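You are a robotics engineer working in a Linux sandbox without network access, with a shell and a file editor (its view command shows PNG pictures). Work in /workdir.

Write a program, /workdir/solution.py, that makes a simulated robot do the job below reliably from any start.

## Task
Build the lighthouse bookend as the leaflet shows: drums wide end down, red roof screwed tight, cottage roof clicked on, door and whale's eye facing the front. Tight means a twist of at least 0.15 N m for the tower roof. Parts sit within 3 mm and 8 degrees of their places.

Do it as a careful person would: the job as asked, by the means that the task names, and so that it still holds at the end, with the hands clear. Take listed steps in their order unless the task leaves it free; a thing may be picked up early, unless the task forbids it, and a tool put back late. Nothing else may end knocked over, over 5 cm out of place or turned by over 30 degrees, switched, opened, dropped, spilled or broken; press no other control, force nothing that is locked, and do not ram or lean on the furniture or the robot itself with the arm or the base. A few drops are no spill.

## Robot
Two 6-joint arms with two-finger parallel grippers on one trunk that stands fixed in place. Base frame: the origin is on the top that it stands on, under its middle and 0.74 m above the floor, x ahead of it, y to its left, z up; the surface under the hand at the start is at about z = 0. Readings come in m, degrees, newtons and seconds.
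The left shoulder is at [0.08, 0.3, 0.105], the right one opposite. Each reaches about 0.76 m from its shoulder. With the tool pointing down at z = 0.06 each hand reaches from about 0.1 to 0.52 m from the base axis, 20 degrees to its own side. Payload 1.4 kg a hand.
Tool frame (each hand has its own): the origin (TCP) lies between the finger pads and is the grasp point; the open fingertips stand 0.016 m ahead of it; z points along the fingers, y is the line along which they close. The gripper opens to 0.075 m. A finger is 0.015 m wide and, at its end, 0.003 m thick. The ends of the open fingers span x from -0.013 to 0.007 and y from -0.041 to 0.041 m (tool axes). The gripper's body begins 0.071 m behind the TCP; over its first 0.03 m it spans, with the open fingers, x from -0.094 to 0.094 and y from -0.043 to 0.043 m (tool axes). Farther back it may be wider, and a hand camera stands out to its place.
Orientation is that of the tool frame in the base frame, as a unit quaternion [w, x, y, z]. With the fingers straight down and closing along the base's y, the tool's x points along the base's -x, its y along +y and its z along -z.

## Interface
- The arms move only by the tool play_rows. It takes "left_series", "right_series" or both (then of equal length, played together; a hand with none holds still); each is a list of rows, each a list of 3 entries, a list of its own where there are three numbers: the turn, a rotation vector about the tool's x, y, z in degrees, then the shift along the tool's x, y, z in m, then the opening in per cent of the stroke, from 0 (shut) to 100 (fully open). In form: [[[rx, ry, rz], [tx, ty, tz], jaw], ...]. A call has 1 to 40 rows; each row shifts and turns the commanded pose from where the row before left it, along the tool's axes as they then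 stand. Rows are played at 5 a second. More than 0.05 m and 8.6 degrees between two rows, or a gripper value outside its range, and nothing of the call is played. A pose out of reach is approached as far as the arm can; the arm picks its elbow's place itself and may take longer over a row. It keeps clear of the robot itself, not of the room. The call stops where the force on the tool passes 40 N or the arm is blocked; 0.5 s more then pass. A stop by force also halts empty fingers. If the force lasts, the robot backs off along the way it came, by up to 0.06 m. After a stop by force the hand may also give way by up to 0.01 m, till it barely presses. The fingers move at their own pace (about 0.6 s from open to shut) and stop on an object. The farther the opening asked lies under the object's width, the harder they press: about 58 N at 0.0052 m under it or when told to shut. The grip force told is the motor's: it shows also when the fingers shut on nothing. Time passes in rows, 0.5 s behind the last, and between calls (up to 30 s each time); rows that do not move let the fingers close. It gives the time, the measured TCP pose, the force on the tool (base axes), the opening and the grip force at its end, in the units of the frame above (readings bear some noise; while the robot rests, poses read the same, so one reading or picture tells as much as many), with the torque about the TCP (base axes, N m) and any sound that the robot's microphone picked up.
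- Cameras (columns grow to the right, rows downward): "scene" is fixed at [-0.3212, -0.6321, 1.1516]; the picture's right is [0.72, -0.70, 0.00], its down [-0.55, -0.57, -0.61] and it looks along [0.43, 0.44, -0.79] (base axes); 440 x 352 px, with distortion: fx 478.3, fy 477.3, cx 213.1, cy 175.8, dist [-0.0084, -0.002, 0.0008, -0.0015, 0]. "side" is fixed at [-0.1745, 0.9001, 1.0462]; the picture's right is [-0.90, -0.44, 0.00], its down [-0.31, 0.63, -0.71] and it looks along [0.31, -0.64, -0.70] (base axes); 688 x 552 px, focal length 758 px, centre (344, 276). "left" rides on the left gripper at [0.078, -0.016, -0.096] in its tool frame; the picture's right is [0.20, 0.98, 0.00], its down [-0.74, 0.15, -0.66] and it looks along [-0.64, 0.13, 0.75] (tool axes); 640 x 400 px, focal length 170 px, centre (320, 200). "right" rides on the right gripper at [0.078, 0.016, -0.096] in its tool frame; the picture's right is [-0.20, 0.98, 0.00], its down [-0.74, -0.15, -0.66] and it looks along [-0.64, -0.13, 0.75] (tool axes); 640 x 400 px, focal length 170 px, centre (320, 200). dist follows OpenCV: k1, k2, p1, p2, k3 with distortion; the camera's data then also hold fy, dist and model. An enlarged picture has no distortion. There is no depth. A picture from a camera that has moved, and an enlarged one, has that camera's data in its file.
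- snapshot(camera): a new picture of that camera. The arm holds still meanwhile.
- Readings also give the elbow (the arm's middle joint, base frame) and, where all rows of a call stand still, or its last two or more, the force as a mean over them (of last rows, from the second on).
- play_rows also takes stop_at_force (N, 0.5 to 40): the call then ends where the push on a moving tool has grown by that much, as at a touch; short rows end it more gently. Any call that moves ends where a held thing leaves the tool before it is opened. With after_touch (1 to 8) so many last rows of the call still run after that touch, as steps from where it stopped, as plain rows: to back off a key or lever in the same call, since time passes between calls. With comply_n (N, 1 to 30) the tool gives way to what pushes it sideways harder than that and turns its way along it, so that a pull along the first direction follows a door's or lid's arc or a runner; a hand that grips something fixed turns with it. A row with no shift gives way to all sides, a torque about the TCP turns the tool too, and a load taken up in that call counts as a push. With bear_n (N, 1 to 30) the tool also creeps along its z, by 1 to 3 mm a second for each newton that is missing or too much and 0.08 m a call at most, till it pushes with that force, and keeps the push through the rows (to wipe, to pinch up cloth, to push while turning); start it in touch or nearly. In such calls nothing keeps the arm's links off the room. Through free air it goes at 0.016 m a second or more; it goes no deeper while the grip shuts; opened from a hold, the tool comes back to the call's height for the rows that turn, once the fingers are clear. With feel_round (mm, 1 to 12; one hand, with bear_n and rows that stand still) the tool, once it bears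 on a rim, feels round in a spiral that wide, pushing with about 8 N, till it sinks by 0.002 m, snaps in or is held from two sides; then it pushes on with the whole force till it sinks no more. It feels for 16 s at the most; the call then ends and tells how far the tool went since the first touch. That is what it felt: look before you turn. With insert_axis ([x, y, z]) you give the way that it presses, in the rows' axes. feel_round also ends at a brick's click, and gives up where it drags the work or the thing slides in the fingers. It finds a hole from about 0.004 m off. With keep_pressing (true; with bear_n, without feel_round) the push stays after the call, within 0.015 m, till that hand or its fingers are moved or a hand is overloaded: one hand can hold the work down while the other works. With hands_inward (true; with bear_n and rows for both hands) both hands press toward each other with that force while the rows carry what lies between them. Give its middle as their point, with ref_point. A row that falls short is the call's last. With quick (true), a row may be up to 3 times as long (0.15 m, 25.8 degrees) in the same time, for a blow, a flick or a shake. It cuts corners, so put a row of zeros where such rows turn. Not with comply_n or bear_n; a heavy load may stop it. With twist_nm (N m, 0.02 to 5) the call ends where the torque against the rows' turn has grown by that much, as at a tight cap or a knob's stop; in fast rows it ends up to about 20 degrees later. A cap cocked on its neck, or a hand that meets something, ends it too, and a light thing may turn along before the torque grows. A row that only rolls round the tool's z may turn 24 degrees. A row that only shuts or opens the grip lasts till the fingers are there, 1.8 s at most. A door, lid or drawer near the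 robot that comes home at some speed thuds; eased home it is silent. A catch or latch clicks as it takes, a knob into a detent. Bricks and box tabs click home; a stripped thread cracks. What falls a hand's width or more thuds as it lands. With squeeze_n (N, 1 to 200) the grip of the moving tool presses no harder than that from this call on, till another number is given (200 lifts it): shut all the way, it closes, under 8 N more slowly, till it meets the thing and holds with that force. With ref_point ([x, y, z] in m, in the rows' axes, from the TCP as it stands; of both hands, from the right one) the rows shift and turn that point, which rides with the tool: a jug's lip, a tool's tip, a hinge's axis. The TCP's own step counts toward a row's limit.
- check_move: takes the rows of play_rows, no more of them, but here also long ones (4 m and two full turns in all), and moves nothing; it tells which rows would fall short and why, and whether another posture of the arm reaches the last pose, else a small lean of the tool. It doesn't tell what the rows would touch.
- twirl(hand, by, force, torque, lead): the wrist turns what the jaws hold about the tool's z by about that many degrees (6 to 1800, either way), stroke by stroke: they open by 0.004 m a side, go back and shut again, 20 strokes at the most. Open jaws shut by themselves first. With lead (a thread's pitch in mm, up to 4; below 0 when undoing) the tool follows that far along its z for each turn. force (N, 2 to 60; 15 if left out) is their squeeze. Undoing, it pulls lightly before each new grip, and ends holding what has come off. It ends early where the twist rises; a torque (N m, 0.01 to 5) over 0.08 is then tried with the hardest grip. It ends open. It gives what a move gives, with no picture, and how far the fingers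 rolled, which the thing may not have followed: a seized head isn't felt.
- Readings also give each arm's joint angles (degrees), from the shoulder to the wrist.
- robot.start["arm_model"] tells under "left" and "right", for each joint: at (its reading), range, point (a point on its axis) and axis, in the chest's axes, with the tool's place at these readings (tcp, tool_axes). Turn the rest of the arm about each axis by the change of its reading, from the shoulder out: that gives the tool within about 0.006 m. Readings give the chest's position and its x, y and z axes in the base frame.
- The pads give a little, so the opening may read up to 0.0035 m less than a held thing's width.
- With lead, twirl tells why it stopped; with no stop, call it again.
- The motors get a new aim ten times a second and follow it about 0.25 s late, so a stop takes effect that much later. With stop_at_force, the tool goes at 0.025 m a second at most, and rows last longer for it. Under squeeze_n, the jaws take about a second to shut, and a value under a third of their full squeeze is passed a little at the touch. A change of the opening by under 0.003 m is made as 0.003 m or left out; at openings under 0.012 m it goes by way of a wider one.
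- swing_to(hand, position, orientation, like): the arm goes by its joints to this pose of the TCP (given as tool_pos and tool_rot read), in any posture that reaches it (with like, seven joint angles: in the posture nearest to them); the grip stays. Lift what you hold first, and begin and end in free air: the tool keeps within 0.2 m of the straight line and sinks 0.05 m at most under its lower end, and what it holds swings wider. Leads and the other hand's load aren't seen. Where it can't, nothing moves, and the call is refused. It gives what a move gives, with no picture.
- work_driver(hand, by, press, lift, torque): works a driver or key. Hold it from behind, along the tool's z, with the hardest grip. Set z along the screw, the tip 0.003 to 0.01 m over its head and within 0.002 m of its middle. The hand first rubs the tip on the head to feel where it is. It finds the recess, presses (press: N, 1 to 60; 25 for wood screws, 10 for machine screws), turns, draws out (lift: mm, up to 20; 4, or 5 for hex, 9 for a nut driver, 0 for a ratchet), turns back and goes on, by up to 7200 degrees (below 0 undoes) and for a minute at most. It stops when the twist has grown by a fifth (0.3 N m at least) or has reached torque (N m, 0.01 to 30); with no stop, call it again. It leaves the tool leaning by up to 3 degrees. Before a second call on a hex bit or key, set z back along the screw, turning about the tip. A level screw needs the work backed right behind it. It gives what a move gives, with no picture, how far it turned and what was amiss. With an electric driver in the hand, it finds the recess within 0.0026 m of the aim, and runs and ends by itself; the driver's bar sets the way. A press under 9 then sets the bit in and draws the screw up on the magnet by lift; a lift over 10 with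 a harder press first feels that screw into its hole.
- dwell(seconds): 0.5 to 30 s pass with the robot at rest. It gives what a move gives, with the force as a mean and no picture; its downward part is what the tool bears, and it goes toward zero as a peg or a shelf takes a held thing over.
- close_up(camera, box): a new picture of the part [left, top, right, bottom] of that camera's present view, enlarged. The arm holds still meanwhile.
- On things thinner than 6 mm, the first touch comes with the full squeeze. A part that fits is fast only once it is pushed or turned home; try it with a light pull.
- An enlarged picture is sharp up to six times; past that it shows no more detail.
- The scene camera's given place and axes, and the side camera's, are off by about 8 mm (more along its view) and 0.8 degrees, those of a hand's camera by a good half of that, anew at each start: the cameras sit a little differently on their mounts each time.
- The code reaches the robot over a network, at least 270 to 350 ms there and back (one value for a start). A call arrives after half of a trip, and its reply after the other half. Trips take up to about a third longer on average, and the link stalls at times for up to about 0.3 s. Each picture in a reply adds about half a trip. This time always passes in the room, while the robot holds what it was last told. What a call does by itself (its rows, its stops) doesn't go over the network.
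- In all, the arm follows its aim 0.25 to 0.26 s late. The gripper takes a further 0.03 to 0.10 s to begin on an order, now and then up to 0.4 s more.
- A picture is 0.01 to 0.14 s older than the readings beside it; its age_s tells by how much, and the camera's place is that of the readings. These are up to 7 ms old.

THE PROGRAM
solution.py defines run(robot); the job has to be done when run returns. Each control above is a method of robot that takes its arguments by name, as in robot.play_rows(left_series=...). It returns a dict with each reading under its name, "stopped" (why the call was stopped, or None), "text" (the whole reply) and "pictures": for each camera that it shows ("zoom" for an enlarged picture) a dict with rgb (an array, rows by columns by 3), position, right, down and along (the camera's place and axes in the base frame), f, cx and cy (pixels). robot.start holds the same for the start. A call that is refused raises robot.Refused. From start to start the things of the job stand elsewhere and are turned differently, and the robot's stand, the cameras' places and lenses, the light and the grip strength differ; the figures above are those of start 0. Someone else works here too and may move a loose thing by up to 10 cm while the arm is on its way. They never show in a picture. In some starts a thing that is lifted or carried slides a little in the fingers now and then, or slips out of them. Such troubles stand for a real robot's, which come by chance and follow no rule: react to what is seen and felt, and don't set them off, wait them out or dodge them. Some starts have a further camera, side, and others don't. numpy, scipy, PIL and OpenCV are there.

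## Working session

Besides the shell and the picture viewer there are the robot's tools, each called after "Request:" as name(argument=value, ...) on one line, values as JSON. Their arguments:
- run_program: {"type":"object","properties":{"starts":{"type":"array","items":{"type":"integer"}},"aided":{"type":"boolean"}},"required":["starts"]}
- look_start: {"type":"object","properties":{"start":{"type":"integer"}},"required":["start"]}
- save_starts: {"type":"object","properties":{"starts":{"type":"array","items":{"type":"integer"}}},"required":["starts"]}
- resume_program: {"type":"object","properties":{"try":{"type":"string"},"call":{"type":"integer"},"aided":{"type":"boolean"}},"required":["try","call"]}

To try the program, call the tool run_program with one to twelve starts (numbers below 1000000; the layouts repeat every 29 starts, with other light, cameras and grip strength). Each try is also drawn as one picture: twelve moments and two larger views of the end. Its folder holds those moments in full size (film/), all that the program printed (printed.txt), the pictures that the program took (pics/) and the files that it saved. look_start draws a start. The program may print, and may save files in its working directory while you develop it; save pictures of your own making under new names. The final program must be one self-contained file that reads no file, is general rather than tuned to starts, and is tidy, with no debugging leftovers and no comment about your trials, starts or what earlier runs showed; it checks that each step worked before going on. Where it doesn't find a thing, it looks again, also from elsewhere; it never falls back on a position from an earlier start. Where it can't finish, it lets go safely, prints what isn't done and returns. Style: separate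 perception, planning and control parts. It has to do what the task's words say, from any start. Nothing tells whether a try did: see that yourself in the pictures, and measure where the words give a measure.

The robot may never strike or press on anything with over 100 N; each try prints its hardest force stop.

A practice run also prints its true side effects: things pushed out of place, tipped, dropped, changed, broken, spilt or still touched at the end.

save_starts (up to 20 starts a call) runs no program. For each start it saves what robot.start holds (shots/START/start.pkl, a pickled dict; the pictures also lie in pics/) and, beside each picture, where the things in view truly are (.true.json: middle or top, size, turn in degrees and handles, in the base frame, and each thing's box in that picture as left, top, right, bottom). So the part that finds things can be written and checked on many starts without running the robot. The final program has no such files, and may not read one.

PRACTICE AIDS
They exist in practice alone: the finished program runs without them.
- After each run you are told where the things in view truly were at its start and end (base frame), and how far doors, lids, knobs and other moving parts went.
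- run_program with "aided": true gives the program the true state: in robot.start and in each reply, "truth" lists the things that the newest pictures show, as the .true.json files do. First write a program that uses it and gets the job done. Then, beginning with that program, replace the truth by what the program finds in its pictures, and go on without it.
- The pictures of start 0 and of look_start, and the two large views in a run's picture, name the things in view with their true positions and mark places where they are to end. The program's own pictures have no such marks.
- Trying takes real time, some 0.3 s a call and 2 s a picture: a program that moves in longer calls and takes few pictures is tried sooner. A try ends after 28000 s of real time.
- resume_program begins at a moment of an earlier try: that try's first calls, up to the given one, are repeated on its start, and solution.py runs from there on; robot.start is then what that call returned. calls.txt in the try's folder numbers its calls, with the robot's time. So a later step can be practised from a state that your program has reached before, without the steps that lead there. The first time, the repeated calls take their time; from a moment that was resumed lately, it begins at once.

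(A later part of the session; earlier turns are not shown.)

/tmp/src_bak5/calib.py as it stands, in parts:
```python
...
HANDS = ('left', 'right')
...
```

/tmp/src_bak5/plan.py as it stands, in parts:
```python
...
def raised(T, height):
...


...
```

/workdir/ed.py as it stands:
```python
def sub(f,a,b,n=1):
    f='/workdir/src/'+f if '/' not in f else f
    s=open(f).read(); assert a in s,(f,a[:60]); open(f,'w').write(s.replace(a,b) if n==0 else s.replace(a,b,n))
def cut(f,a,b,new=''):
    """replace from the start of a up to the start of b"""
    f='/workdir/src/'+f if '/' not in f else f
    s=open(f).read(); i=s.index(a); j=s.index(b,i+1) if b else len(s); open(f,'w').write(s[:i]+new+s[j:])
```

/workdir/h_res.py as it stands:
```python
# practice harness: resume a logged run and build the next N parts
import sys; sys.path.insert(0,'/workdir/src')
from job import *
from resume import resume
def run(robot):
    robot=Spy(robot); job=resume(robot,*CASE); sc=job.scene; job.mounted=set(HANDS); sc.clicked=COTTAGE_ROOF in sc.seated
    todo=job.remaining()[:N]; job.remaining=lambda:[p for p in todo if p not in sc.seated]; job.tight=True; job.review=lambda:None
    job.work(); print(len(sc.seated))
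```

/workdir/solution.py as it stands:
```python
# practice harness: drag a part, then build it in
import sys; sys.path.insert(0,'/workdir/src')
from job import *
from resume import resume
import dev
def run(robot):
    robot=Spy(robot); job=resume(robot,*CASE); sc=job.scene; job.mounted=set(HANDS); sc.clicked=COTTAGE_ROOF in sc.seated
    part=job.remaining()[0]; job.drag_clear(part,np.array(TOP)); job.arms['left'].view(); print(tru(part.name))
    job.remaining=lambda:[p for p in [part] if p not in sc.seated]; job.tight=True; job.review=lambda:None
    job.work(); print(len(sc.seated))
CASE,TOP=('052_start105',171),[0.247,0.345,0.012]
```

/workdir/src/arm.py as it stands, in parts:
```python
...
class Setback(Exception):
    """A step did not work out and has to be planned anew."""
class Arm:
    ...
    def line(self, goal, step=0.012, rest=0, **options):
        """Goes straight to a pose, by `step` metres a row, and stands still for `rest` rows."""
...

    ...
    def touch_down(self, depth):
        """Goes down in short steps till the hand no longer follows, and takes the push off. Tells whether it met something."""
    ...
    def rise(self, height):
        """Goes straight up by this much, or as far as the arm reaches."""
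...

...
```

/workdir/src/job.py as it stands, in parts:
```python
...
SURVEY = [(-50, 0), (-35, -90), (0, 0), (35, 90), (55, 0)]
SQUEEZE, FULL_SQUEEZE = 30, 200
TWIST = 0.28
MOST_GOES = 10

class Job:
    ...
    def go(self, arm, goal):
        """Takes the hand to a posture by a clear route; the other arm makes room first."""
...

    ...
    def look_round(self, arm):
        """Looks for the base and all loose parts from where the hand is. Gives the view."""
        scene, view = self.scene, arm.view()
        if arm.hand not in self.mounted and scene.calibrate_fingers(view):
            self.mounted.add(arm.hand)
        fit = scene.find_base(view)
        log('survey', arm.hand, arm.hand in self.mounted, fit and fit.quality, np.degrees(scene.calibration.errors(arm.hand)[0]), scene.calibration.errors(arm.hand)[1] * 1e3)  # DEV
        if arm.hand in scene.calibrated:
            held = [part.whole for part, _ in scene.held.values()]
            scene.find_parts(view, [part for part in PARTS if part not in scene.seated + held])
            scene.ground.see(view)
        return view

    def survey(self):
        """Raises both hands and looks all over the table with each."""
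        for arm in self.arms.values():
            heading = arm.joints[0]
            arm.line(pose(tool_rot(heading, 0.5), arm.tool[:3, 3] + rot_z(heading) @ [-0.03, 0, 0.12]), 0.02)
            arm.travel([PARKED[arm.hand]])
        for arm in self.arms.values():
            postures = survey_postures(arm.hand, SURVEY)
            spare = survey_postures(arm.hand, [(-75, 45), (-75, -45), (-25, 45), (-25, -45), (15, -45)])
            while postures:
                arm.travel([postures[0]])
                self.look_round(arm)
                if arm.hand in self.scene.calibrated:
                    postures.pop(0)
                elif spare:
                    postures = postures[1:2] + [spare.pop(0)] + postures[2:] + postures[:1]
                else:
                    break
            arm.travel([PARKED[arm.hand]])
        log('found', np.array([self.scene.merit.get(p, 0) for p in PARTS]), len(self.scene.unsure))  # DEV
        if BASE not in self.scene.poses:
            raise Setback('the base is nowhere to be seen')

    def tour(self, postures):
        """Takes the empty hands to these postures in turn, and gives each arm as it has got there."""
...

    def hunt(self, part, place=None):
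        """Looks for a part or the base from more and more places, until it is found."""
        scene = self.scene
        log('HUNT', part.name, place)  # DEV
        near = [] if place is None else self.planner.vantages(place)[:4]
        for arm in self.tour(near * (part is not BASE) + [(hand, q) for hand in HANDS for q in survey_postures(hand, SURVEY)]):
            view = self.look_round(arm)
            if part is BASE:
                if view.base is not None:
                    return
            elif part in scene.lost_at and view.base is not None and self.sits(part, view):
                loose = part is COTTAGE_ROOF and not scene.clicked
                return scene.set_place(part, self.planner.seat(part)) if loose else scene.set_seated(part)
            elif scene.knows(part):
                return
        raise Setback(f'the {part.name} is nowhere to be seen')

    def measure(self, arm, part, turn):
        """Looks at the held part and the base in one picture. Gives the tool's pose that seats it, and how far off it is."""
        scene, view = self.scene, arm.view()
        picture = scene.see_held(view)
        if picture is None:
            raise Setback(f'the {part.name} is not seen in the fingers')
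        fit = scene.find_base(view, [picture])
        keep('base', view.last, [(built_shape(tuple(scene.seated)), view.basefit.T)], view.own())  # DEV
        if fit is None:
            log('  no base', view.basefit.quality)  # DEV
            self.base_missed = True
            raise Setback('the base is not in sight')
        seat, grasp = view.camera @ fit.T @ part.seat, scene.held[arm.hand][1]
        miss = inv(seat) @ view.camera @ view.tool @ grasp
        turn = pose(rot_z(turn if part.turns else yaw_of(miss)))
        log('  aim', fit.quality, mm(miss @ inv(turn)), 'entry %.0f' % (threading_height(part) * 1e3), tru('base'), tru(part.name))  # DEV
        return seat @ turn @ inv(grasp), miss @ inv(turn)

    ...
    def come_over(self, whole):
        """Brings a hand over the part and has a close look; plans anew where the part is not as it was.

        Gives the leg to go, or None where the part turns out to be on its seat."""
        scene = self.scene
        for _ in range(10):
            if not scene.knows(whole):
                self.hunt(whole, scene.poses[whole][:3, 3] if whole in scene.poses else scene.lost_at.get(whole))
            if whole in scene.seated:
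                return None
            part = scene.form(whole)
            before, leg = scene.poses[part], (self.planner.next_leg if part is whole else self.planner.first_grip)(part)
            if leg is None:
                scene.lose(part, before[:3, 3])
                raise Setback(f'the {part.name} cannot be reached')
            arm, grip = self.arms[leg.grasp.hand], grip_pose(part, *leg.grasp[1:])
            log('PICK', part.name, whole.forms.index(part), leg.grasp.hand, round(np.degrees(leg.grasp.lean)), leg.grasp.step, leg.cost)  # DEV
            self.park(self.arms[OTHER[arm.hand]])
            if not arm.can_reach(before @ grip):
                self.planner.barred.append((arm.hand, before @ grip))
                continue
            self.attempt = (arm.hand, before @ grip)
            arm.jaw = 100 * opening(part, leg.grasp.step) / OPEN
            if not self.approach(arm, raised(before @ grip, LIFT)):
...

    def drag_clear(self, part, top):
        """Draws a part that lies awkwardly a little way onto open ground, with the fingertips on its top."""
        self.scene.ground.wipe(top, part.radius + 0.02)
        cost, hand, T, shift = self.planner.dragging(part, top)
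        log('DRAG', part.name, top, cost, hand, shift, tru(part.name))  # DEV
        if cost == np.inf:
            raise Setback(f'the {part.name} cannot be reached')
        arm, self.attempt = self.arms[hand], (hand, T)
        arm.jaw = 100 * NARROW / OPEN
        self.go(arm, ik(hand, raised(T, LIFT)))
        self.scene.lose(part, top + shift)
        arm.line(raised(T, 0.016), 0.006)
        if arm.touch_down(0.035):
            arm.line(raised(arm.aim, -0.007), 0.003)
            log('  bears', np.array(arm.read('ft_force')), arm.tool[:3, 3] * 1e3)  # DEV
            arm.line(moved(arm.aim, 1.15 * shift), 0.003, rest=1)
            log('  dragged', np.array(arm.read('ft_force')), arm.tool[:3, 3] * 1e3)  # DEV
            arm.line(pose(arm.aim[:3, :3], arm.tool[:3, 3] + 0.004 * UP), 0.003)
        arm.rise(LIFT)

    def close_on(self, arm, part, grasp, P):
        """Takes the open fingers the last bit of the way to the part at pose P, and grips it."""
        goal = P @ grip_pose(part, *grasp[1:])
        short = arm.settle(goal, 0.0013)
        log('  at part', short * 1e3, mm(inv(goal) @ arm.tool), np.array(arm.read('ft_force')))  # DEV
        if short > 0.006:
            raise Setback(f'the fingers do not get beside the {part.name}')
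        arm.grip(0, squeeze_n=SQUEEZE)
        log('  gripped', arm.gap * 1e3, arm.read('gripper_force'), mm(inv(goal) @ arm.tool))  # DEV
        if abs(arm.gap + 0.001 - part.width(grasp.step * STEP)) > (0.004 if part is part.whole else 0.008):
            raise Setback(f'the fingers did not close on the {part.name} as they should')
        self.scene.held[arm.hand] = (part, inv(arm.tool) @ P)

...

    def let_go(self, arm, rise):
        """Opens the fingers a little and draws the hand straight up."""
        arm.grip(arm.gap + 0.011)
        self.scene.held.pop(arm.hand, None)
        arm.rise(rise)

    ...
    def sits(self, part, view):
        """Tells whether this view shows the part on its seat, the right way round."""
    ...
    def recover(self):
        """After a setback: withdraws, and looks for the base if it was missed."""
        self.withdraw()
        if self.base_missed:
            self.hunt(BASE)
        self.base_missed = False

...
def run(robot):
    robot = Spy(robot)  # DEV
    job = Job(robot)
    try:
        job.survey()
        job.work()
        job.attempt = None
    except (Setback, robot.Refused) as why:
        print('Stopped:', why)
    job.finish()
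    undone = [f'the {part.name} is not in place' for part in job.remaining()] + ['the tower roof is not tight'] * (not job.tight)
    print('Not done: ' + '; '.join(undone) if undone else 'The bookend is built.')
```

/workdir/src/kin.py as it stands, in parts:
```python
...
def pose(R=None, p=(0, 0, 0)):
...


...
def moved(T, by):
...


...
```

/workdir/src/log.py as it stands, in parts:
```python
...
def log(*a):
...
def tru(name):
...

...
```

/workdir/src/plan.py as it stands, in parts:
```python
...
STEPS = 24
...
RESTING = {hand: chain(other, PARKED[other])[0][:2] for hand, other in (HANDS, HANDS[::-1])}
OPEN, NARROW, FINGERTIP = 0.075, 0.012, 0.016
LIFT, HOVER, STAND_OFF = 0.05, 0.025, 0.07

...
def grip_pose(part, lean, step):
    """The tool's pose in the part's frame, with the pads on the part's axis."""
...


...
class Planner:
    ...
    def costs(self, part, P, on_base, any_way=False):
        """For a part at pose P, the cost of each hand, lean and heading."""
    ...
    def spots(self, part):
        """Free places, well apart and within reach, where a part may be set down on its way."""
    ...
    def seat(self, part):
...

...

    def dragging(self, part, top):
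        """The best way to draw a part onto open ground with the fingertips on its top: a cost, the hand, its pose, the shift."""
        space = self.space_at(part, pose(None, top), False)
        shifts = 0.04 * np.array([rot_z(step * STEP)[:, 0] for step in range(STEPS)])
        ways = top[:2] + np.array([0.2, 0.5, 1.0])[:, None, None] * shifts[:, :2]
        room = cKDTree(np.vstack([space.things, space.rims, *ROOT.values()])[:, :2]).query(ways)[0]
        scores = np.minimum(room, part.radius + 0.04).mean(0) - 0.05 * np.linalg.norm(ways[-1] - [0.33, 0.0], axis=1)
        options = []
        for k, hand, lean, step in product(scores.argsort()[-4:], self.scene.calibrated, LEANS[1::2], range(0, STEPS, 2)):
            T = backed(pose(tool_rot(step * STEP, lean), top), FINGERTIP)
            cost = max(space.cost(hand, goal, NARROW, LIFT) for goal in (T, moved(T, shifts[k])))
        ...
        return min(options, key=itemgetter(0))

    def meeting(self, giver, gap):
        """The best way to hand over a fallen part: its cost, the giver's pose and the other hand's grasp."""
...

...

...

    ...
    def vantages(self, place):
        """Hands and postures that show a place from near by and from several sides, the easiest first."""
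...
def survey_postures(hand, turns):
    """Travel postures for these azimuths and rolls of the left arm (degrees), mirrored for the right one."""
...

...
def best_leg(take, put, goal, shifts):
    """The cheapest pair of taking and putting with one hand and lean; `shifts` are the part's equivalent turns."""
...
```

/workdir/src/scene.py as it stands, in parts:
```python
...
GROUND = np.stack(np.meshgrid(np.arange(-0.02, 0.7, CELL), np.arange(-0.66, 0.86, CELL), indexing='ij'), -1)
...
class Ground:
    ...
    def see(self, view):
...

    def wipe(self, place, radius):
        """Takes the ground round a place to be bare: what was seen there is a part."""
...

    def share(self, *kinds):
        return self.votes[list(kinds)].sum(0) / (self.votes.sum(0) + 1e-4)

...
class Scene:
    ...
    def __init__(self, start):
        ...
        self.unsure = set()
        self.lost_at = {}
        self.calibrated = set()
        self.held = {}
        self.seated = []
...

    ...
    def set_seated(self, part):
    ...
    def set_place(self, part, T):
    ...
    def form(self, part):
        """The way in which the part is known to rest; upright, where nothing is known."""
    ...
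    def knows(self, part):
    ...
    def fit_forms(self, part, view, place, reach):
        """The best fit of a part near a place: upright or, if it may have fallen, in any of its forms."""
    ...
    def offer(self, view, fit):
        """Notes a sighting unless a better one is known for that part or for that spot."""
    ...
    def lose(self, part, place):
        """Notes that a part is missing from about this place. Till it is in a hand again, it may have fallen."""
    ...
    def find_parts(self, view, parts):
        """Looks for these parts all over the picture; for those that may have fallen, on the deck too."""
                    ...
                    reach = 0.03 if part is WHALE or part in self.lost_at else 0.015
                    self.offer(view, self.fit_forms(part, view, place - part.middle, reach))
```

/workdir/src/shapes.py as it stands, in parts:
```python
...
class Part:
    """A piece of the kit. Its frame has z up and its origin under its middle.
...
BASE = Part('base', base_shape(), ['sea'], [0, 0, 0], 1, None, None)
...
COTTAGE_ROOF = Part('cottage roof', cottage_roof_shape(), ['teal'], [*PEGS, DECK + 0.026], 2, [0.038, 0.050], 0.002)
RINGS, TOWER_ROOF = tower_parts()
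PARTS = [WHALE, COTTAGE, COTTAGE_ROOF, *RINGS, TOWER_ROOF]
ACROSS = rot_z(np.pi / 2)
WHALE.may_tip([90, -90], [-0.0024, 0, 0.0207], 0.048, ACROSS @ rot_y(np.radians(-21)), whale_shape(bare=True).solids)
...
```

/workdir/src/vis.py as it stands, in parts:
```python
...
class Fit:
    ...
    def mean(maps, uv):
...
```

```bash
cd /workdir && python - <<'E'
from ed import *
cut('plan.py','    def dragging(self, part, top):','    def meeting(self, giver, gap):','''    def rough_leg(self, place):
        """The best way to pinch whatever lies at this place, and a free spot to lay it on; or None."""
        take, goals = self.costs(LUMP, pose(None, place), False), [pose(None, spot) for spot in self.spots(LUMP)]
        legs = [best_leg(take, self.costs(LUMP, goal, False), goal, range(STEPS)) for goal in goals]
        return min((leg for leg in legs if leg.cost < np.inf), key=itemgetter(0), default=None)

''')
sub('plan.py','OPEN, NARROW, FINGERTIP = 0.075, 0.012, 0.016\nLIFT, HOVER, STAND_OFF = 0.05, 0.025, 0.07','OPEN, LIFT, HOVER, STAND_OFF = 0.075, 0.05, 0.025, 0.07')
sub('shapes.py','ACROSS = rot_z','''LUMP = Part('any part in any position', RINGS[0].shape, [], [0, 0, 0], 0, [0.056], 0.003)
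ACROSS = rot_z''')
cut('scene.py','    def wipe(self, place, radius):','    def share(self, *kinds):','''    def was_bare(self, place):
        votes = self.votes[:, np.linalg.norm(GROUND - place[:2], axis=2) < 0.02]
        return votes[2].sum() <= 0.5 * votes.sum()

''')
sub('scene.py','''        self.lost_at = {}
''','''        self.lost_at = {}
        self.glimpses = []
''')
sub('scene.py','''                    self.offer(view, self.fit_forms(part, view, place - part.middle, reach))
''','''                    self.offer(view, self.fit_forms(part, view, place - part.middle, reach))
                    if far < 0.45 and self.ground.was_bare(place):
                        self.glimpses.append((part, place - part.middle))

    def trace_of(self, part):
        """Where the part's colour has shown most often on ground that was bare, or None."""
        places = np.reshape([place for which, place in self.glimpses if which is part], (-1, 3))
        near = np.linalg.norm(places[:, None] - places, axis=2) < 0.025
        return places[near[near.sum(1).argmax()]].mean(0) if near.sum(1).max(initial=0) > 1 else None
''')
cut('job.py','    def drag_clear(self, part, top):','    def close_on(self, arm, part, grasp, P):','')
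sub('job.py','''    def let_go(self, arm, rise):''','''    def lay_clear(self, part, place):
        """Pinches a part that leans on something or lies in a corner, any way it can, and lays it on open ground."""
        self.scene.lose(part, place)
        leg = self.planner.rough_leg(place)
        log('CLEAR', part.name, place, leg and leg[:2], tru(part.name))  # DEV
        if leg is None:
            raise Setback(f'the {part.name} cannot be reached')
        arm, grip = self.arms[leg.grasp.hand], grip_pose(LUMP, *leg.grasp[1:])
        self.planner.failed.append((arm.hand, moved(grip, place)))
        arm.jaw = 100.0
        for T, gap in ((moved(grip, place), 0), (leg.goal @ grip, OPEN)):
            self.go(arm, ik(arm.hand, raised(T, LIFT)))
            arm.line(raised(T, 0.025), 0.006)
            arm.touch_down(0.04)
            arm.grip(gap, squeeze_n=SQUEEZE)
            self.scene.lose(part, T[:3, 3] * [1, 1, 0])
            arm.rise(LIFT)
            log('  pinched', arm.gap * 1e3)  # DEV
            if arm.gap < 0.004:
                raise Setback(f'the fingers got no hold of the {part.name}')

    def let_go(self, arm, rise):''')
sub('job.py','''            scene.find_parts(view, [part for part in PARTS if part not in scene.seated + held])
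            scene.ground.see(view)
''','''            scene.find_parts(view, [part for part in PARTS if part not in scene.seated + held])
''')
sub('job.py','''                self.look_round(arm)
                if arm.hand in self.scene.calibrated:
''','''                view = self.look_round(arm)
                if arm.hand in self.scene.calibrated:
                    self.scene.ground.see(view)
''')
cut('job.py','    def hunt(self, part, place=None):','    def measure(self','''    def hunt(self, part, place=None):
        """Looks for a part or the base from more and more places. Tells whether it was found."""
        scene = self.scene
        log('HUNT', part.name, place)  # DEV
        scene.glimpses.clear()
        near = [] if place is None else self.planner.vantages(place)[:4]
        for arm in self.tour(near + [(hand, q) for hand in HANDS for q in survey_postures(hand, SURVEY)]):
            view = self.look_round(arm)
            if part in scene.lost_at and view.base is not None and self.sits(part, view):
                loose = part is COTTAGE_ROOF and not scene.clicked
                scene.set_place(part, self.planner.seat(part)) if loose else scene.set_seated(part)
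                return True
            if view.base is not None if part is BASE else scene.knows(part):
                return True
        return False

''')
sub('job.py','''        Gives the leg to go, or None where the part turns out to be on its seat."""
        scene = self.scene
        for _ in range(10):
            if not scene.knows(whole):
                self.hunt(whole, scene.poses[whole][:3, 3] if whole in scene.poses else scene.lost_at.get(whole))
''','''        Gives the leg to go, or None where the part turns out to be on its seat or had to be laid clear first."""
        scene = self.scene
        for _ in range(10):
            last_place = scene.poses[whole][:3, 3] if whole in scene.poses else scene.lost_at.get(whole)
            if not (scene.knows(whole) or self.hunt(whole, last_place)):
                if scene.trace_of(whole) is None:
                    raise Setback(f'the {whole.name} is nowhere to be seen')
                return self.lay_clear(scene.form(whole), scene.trace_of(whole))
''')
sub('job.py','''            if leg is None:
                scene.lose(part, before[:3, 3])
                raise Setback(f'the {part.name} cannot be reached')
''','''            if leg is None or (part is not whole and leg.cost > AWKWARD):
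                return self.lay_clear(part, before[:3, 3])
''')
sub('job.py','''        if self.base_missed:
            self.hunt(BASE)
''','''        if self.base_missed and not self.hunt(BASE):
            raise Setback('the base is nowhere to be seen')
''')
sub('job.py','MOST_GOES = 10','MOST_GOES = 12\nAWKWARD = 12.0')
E
grep -h "PICK .* [1-9] \(left\|right\)" runs/05[12]*/log.txt runs/04[0-3]*/log.txt | awk '{print $NF, $4, $5}' | sort -n | tr '\n' ';'
(cat h_res.py; echo "CASE,N=('052_start105',171),1") | sed 's/job.work()/sc.lost_at[WHALE]=np.array([.25,.34,0]); job.work()/' > solution.py
```

```text
0.00 cottage roof;0.00 large white;0.00 small red;0.00 whale 1;0.01 cottage 3;0.01 small white;0.03 whale 1;0.08 whale 2;0.11 whale 2;0.14 whale 1;0.15 whale 1;0.17 whale 2;0.20 small red;0.97 whale 2;1.02 cottage 4;1.15 whale 1;1.24 whale 1;1.55 cottage 4;1.61 whale 2;1.64 whale 1;1.90 whale 1;2.26 whale 2;3.20 tower roof;6.07 whale 1;6.51 cottage 4;
```

Request:
resume_program(try="052_start105", call=162, aided=true)

```text
start 105: the program ran to its end; ended at 494 s after 212 calls; force stops 0; side effects: none; picture: runs/054_start105/film.png
truly, at the start (base frame, m): bookend base middle [0.359, 0.275, 0.083], turned -169.0 degrees; rock disc middle [0.393, 0.715, 0.007], turned -43.0 degrees; large red drum middle [0.291, 0.625, 0.018], turned 81.0 degrees; large white drum middle [0.276, 0.522, 0.018], turned -87.0 degrees; small red drum middle [0.281, 0.437, 0.016], turned -87.0 degrees; small white drum middle [0.182, 0.603, 0.016], turned -87.0 degrees; gallery disc middle [0.481, 0.54, 0.006], turned 8.0 degrees; lantern drum middle [0.368, 0.484, 0.016], turned -87.0 degrees; toy cottage middle [0.229, 0.068, 0.023], turned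 -80.0 degrees; toy whale middle [0.176, -0.057, 0.027], turned -108.0 degrees; tower roof middle [0.364, 0.57, 0.022], turned -87.0 degrees; cottage roof middle [0.328, 0.016, 0.017], turned 165.0 degrees; tower tray middle [0.276, 0.522, 0.006], turned -87.0 degrees; island tray middle [0.27, -0.026, 0.01], turned -108.0 degrees
truly, at the end (base frame, m): bookend base middle [0.359, 0.275, 0.083], turned -169.0 degrees; rock disc middle [0.393, 0.715, 0.007], turned -43.0 degrees; large red drum middle [0.291, 0.625, 0.018], turned 81.0 degrees; large white drum middle [0.276, 0.523, 0.018], turned -87.0 degrees; small red drum middle [0.28, 0.438, 0.016], turned -87.0 degrees; small white drum middle [0.182, 0.603, 0.016], turned -87.0 degrees; gallery disc middle [0.481, 0.54, 0.006], turned 8.0 degrees; lantern drum middle [0.368, 0.484, 0.016], turned -87.0 degrees; toy whale middle [0.31, 0.305, 0.031], turned -169.0 degrees; tower roof middle [0.364, 0.57, 0.022], turned -87.0 degrees; cottage roof middle [0.328, 0.016, 0.017], turned 165.0 degrees; tower tray middle [0.276, 0.523, 0.006], turned -87.0 degrees; lighthouse bookend leaflet middle [0.632, 0.218, 0.133], turned -90.0 degrees; island tray middle [0.27, -0.026, 0.01], turned -108.0 degrees
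1
```

```bash
cd /workdir && W=150 ./lg 054_start105 | grep -v "near\|check\|survey\|SEAT" | head -40
```

```text
 0 0.0 HUNT whale [0.25 0.34 0. ]
 6 212.4 forms whale 0.18 [0.29 0.2 0.85]
 26 212.4 CLEAR whale [0.25 0.34 0. ] (np.float64(0.08419458641337267), Grasp(hand='left', lean=np.float64(0.17453292519943295), step=7)) true [0.247,
 42 256.7 pinched 36.00
 57 277.4 pinched 75.00
 57 277.4 HUNT whale [0.19 0.52 0. ]
 63 279.8 forms whale 0.19 [0.3 0.1 0.91]
 68 279.8 PICK whale 2 left 25 12 0.17
 76 291.9 forms whale 0.17 [0.32 0.14 0.79]
 76 291.9 look whale 2 0.79 True [0.1 1.5 -0.2 deg | -0.2 0.1 -0.8 mm] true [0.193, 0.53, 0.012] 60.0
 83 298.9 forms whale 0.15 [0.18 0.09 0.69]
 83 298.9 look whale 2 0.74 True [-0.1 1.3 0.1 deg | -0.4 0.0 -0.2 mm] true [0.193, 0.53, 0.012] 60.0
 86 307.2 at part 1.24 [0.3 0.1 0.1 deg | -1.1 -0.5 -0.1 mm] [0.6 1. 0.4]
 87 309.2 gripped 46.80 28.10 [0.4 0.1 -0.1 deg | -0.4 -0.6 1.0 mm]
 90 311.5 MEET 0.56 Grasp(hand='right', lean=np.float64(0.6981317007977318), step=12) [90.7 90.7 -52.4 deg | 270.0 -65.0 156.0 mm]
 99 330.7 offered whale 0.94 0.94 [-1.7 -1.1 1.3 deg | 1.4 2.3 -4.5 mm]
 102 333.9 offered whale 0.95 0.95 [-0.2 -0.0 0.1 deg | -0.2 -0.5 0.1 mm]
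 105 336.6 offered whale 0.97 0.95 [-0.0 -0.1 -0.0 deg | 0.0 -0.1 0.0 mm]
 107 341.1 at part 0.81 [-0.4 0.2 -0.2 deg | -0.6 -0.2 -0.6 mm] [0.9 0.6 1.6]
 108 342.9 gripped 11.20 25.90 [-0.4 0.3 -0.0 deg | 0.5 -0.1 0.3 mm]
 126 370.4 set down [-0.0 1.0 0.0 deg | -5.1 0.6 -0.2 mm]
 130 373.7 look whale 0 0.97 True [0.0 -0.2 -0.2 deg | 0.2 -0.4 0.8 mm] true [0.392, -0.286, 0.019] -180.0
 130 373.7 PICK whale 0 right 10 12 3.24
 135 381.4 look whale 0 0.88 True [0.0 -0.6 0.0 deg | 0.6 0.7 -1.9 mm] true [0.392, -0.286, 0.019] -180.0
 139 384.7 look whale 0 0.97 True [0.1 -0.4 -0.0 deg | 0.2 0.5 0.1 mm] true [0.392, -0.286, 0.019] -180.0
 144 392.3 at part 1.14 [0.3 -0.1 -0.2 deg | 0.8 -0.3 0.8 mm] [0.1 0.1 0.5]
 145 394.3 gripped 11.50 26.40 [0.2 -0.2 -0.1 deg | 0.8 0.0 1.6 mm]
 160 413.1 set down [-0.2 0.3 0.1 deg | -0.7 0.6 -0.2 mm]
 164 416.5 look whale 0 0.99 True [0.1 -0.4 -0.2 deg | 0.3 0.1 0.6 mm] true [0.334, -0.097, 0.025] 165.0
 164 416.5 PICK whale 0 left 40 12 2.00
 171 433.5 look whale 0 0.78 False [0.9 -1.0 -0.0 deg | -0.6 1.9 3.4 mm] true [0.334, -0.097, 0.025] 165.0
 175 436.9 look whale 0 0.88 True [0.9 -0.6 0.1 deg | 0.5 0.5 0.0 mm] true [0.334, -0.097, 0.025] 165.0
 179 443.6 at part 0.90 [0.4 -0.3 0.1 deg | -0.2 -0.6 -0.6 mm] [-0.7 -0.2 0.9]
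 180 445.7 gripped 11.50 25.90 [-0.1 -0.3 -0.1 deg | -0.3 0.8 1.9 mm]
 183 448.0 PUT 1.95
 191 457.8 aim 0.95 [-0.1 0.1 0.3 deg | 0.9 -1.6 34.7 mm] entry 12 T [0.31, 0.306, 0.065] -169.0
 194 462.8 aim 0.94 [-0.0 -0.1 0.0 deg | -0.4 -0.6 22.9 mm] entry 12 T [0.311, 0.306, 0.053] -169.0
 197 467.8 aim 0.94 [0.1 0.2 0.0 deg | -0.6 0.2 18.1 mm] entry 12 T [0.312, 0.305, 0.048] -169.0
 200 472.7 aim 0.96 [0.1 0.1 -0.1 deg | 0.1 0.1 13.9 mm] entry 12 T [0.311, 0.305, 0.044] -169.0
 203 481.6 aim 0.95 [-0.2 -0.1 -0.2 deg | 0.2 -0.3 5.1 mm] entry 12 T [0.31, 0.305, 0.035] -169.0
```

```bash
cd /workdir && sed -i 's/^AWKWARD = 12.0/AWKWARD = 8.0/' src/job.py; (cat h_res.py; echo "CASE,N=('052_start106',936),1") | sed 's/job.work()/sc.lost_at[RINGS[3]]=np.array([.21,.2,0]); job.work()/' > solution.py
```

```text
(no output)
```

Request:
resume_program(try="052_start106", call=940, aided=true)

```text
start 106: the program ran to its end; ended at 1722 s after 308 calls; force stops 0; side effects: none; picture: runs/055_start106/film.png
truly, at the start (base frame, m): bookend base middle [0.262, -0.046, 0.083], turned -52.0 degrees; rock disc middle [0.332, 0.455, 0.007], turned -105.0 degrees; large red drum middle [0.305, 0.315, 0.018], turned -90.0 degrees; large white drum middle [0.321, 0.225, 0.018], turned 24.0 degrees; small red drum middle [0.305, 0.145, 0.016], turned -90.0 degrees; small white drum middle [0.215, 0.315, 0.016], turned -90.0 degrees; gallery disc middle [0.237, 0.153, 0.012], turned 129.0 degrees; lantern drum middle [0.395, 0.187, 0.016], turned -90.0 degrees; toy cottage middle [0.216, -0.306, 0.023], turned -89.0 degrees; toy whale middle [0.221, -0.374, 0.025], turned 169.0 degrees; tower roof middle [0.395, 0.273, 0.022], turned -90.0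 degrees; cottage roof middle [0.311, -0.297, 0.017], turned 54.0 degrees; tower tray middle [0.305, 0.23, 0.006], turned -90.0 degrees; island tray middle [0.297, -0.365, 0.01], turned -89.0 degrees; lighthouse bookend leaflet middle [0.574, -0.05, 0.133], turned -90.0 degrees
truly, at the end (base frame, m): bookend base middle [0.262, -0.046, 0.083], turned -52.0 degrees; rock disc middle [0.263, -0.017, 0.031], turned 170.0 degrees; large red drum middle [0.263, -0.017, 0.05], turned 173.0 degrees; large white drum middle [0.263, -0.017, 0.074], turned -12.0 degrees; small red drum middle [0.263, -0.018, 0.096], turned 1.0 degrees; small white drum middle [0.215, 0.315, 0.016], turned -90.0 degrees; gallery disc middle [0.237, 0.153, 0.012], turned 129.0 degrees; lantern drum middle [0.395, 0.187, 0.016], turned -90.0 degrees; toy cottage middle [0.324, -0.081, 0.041], turned -52.0 degrees; toy whale middle [0.259, -0.103, 0.031], turned -52.0 degrees; tower roof middle [0.395, 0.273, 0.022], turned -90.0 degrees; cottage roof middle [0.324, -0.081, 0.061], turned 127.0 degrees; tower tray middle [0.305, 0.23, 0.006], turned -90.0 degrees; lighthouse bookend leaflet middle [0.574, -0.05, 0.133], turned -90.0 degrees; island tray middle [0.297, -0.365, 0.01], turned -89.0 degrees
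7
```

```bash
cd /workdir && W=190 ./lg 055_start106 | grep -v "near\|check\|survey\|SEAT\|forms" | head -30
```

```text
 0 0.0 HUNT small red drum [0.21 0.2 0. ]
 156 1493.7 CLEAR small red drum [0.27 0.14 0. ] (np.float64(0.7892446082252542), Grasp(hand='left', lean=np.float64(0.0), step=0)) true [0.266, 0.149, 0.024] -24.0
 171 1523.1 pinched 38.60
 187 1545.1 pinched 74.50
 187 1545.1 HUNT small red drum [0.31 0.24 0. ]
 195 1547.9 PICK small red drum 2 left 10 0 0.00
 207 1561.2 look small red drum 2 0.69 True [0.5 1.1 0.0 deg | -0.4 -0.8 0.2 mm] true [0.299, 0.243, 0.016] -38.0
 214 1567.7 look small red drum 2 0.70 True [0.4 1.0 0.0 deg | -0.0 -0.6 -0.4 mm] true [0.299, 0.243, 0.016] -38.0
 217 1576.5 at part 1.18 [0.1 -0.0 -0.1 deg | -0.7 0.8 -0.4 mm] [0.2 1.5 0.5]
 218 1578.6 gripped 38.60 27.40 [0.1 -0.2 -0.2 deg | -0.8 0.7 1.0 mm]
 221 1580.9 MEET 1.00 Grasp(hand='right', lean=np.float64(0.0), step=18) [52.4 90.7 -90.7 deg | 330.0 0.0 300.0 mm]
 230 1603.2 offered small red drum 0.68 0.99 [1.3 0.3 -0.0 deg | -3.0 2.3 -2.0 mm]
 233 1607.0 offered small red drum 0.62 1.00 [-0.1 -0.1 0.0 deg | -0.0 -0.3 -0.1 mm]
 236 1610.4 offered small red drum 0.74 0.99 [0.9 0.6 0.0 deg | -0.3 -0.2 -1.3 mm]
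 239 1617.1 at part 0.84 [-0.2 0.0 -0.0 deg | 0.5 0.7 -0.0 mm] [ 0.3 0. -1.4]
 240 1619.0 gripped 38.90 25.80 [-0.1 0.2 0.1 deg | 0.9 0.4 -0.0 mm]
 260 1652.7 set down [-0.4 -0.2 0.1 deg | 0.2 -1.2 -3.1 mm]
 264 1656.6 look small red drum 0 0.83 True [0.1 2.3 0.0 deg | -1.7 -0.8 -0.1 mm] true [0.381, -0.377, 0.016] -68.0
 264 1656.6 PICK small red drum 0 right 20 23 0.03
 269 1661.6 look small red drum 0 0.88 True [-0.3 1.5 0.0 deg | 2.1 -0.6 1.5 mm] true [0.381, -0.377, 0.016] -68.0
 273 1664.8 look small red drum 0 0.82 True [-0.4 1.2 0.0 deg | -0.8 0.2 0.1 mm] true [0.381, -0.377, 0.016] -68.0
 276 1670.5 at part 1.27 [-0.2 -0.2 -0.2 deg | -0.7 -0.1 -1.1 mm] [-0.2 0.9 1.5]
 277 1672.3 gripped 38.60 28.20 [0.2 -0.4 -0.1 deg | 0.1 -0.6 0.2 mm]
 280 1674.7 PUT 0.02
 285 1681.2 aim 0.77 [-0.5 -0.3 0.0 deg | -0.5 -1.5 103.1 mm] entry 80 T [0.261, -0.018, 0.199] 0.0
 289 1687.6 aim 0.86 [-0.2 -0.2 0.0 deg | -1.3 -0.6 89.3 mm] entry 80 T [0.261, -0.017, 0.185] 1.0
 293 1693.0 aim 0.86 [-0.1 -0.2 0.0 deg | -0.7 -0.2 86.6 mm] entry 80 T [0.262, -0.017, 0.182] 1.0
 297 1698.6 aim 0.87 [-0.1 -0.1 0.0 deg | -0.5 -0.2 81.7 mm] entry 80 T [0.262, -0.017, 0.178] 1.0
 301 1708.0 aim 0.85 [-0.1 -0.2 0.0 deg | -0.0 0.6 74.6 mm] entry 80 T [0.263, -0.017, 0.171] 1.0
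```

```bash
cd /workdir && ls && cat stub.py && wc -l src/*.py && cp -r src /tmp/src_bak11 && cp stub.py solution.py && cat sm
```

```text
build.py
cal_arm.py
cal_arm2.py
cal_base.py
cal_base2.py
cal_base3.py
cal_base4.py
cal_fing.py
cal_parts.py
cal_whale.py
ed.py
final.py
h_drag.py
h_drop.py
h_ins.py
h_push.py
h_res.py
h_slip.py
label.py
lg
mk_cal.py
mk_held.py
mont.py
pics
runs
shots
sm
solution.py
src
st.py
start0
stub.py
t_b.py
t_b2.py
t_b3.py
t_cal.py
t_cal2.py
t_cal3.py
t_forms.py
t_ground.py
t_h2.py
t_held.py
t_mc.py
t_plan.py
t_sag.py
t_sag2.py
t_sag3.py
t_surv2.py
t_survey.py
t_whale.py
tmp
vw.py
import sys; sys.path.insert(0,'/workdir/src')
from job import *
   200 src/arm.py
    35 src/arm0.py
    85 src/calib.py
    96 src/dev.py
   571 src/job.py
   153 src/kin.py
    39 src/log.py
   437 src/plan.py
    12 src/resume.py
   452 src/scene.py
   151 src/shapes.py
   104 src/solid.py
   300 src/vis.py
  2635 total
#!/bin/bash
# sm RUN : short summary of every start of a run
for d in /workdir/runs/$1*; do f=$d/log.txt; echo "== $(basename $d) picks $(grep -c PICK $f) aims $(grep -c ' aim ' $f) strokes $(grep -c stroke $f) end $(tail -1 $f | cut -c1-11)"; grep -E "SETBACK|LOST|HUNT|base put anew \[|still pushing|   stop|HEARD [^s]" $f | grep -v "stop.*torque" | cut -c1-${W:-130} | head -${N:-8}; done
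```

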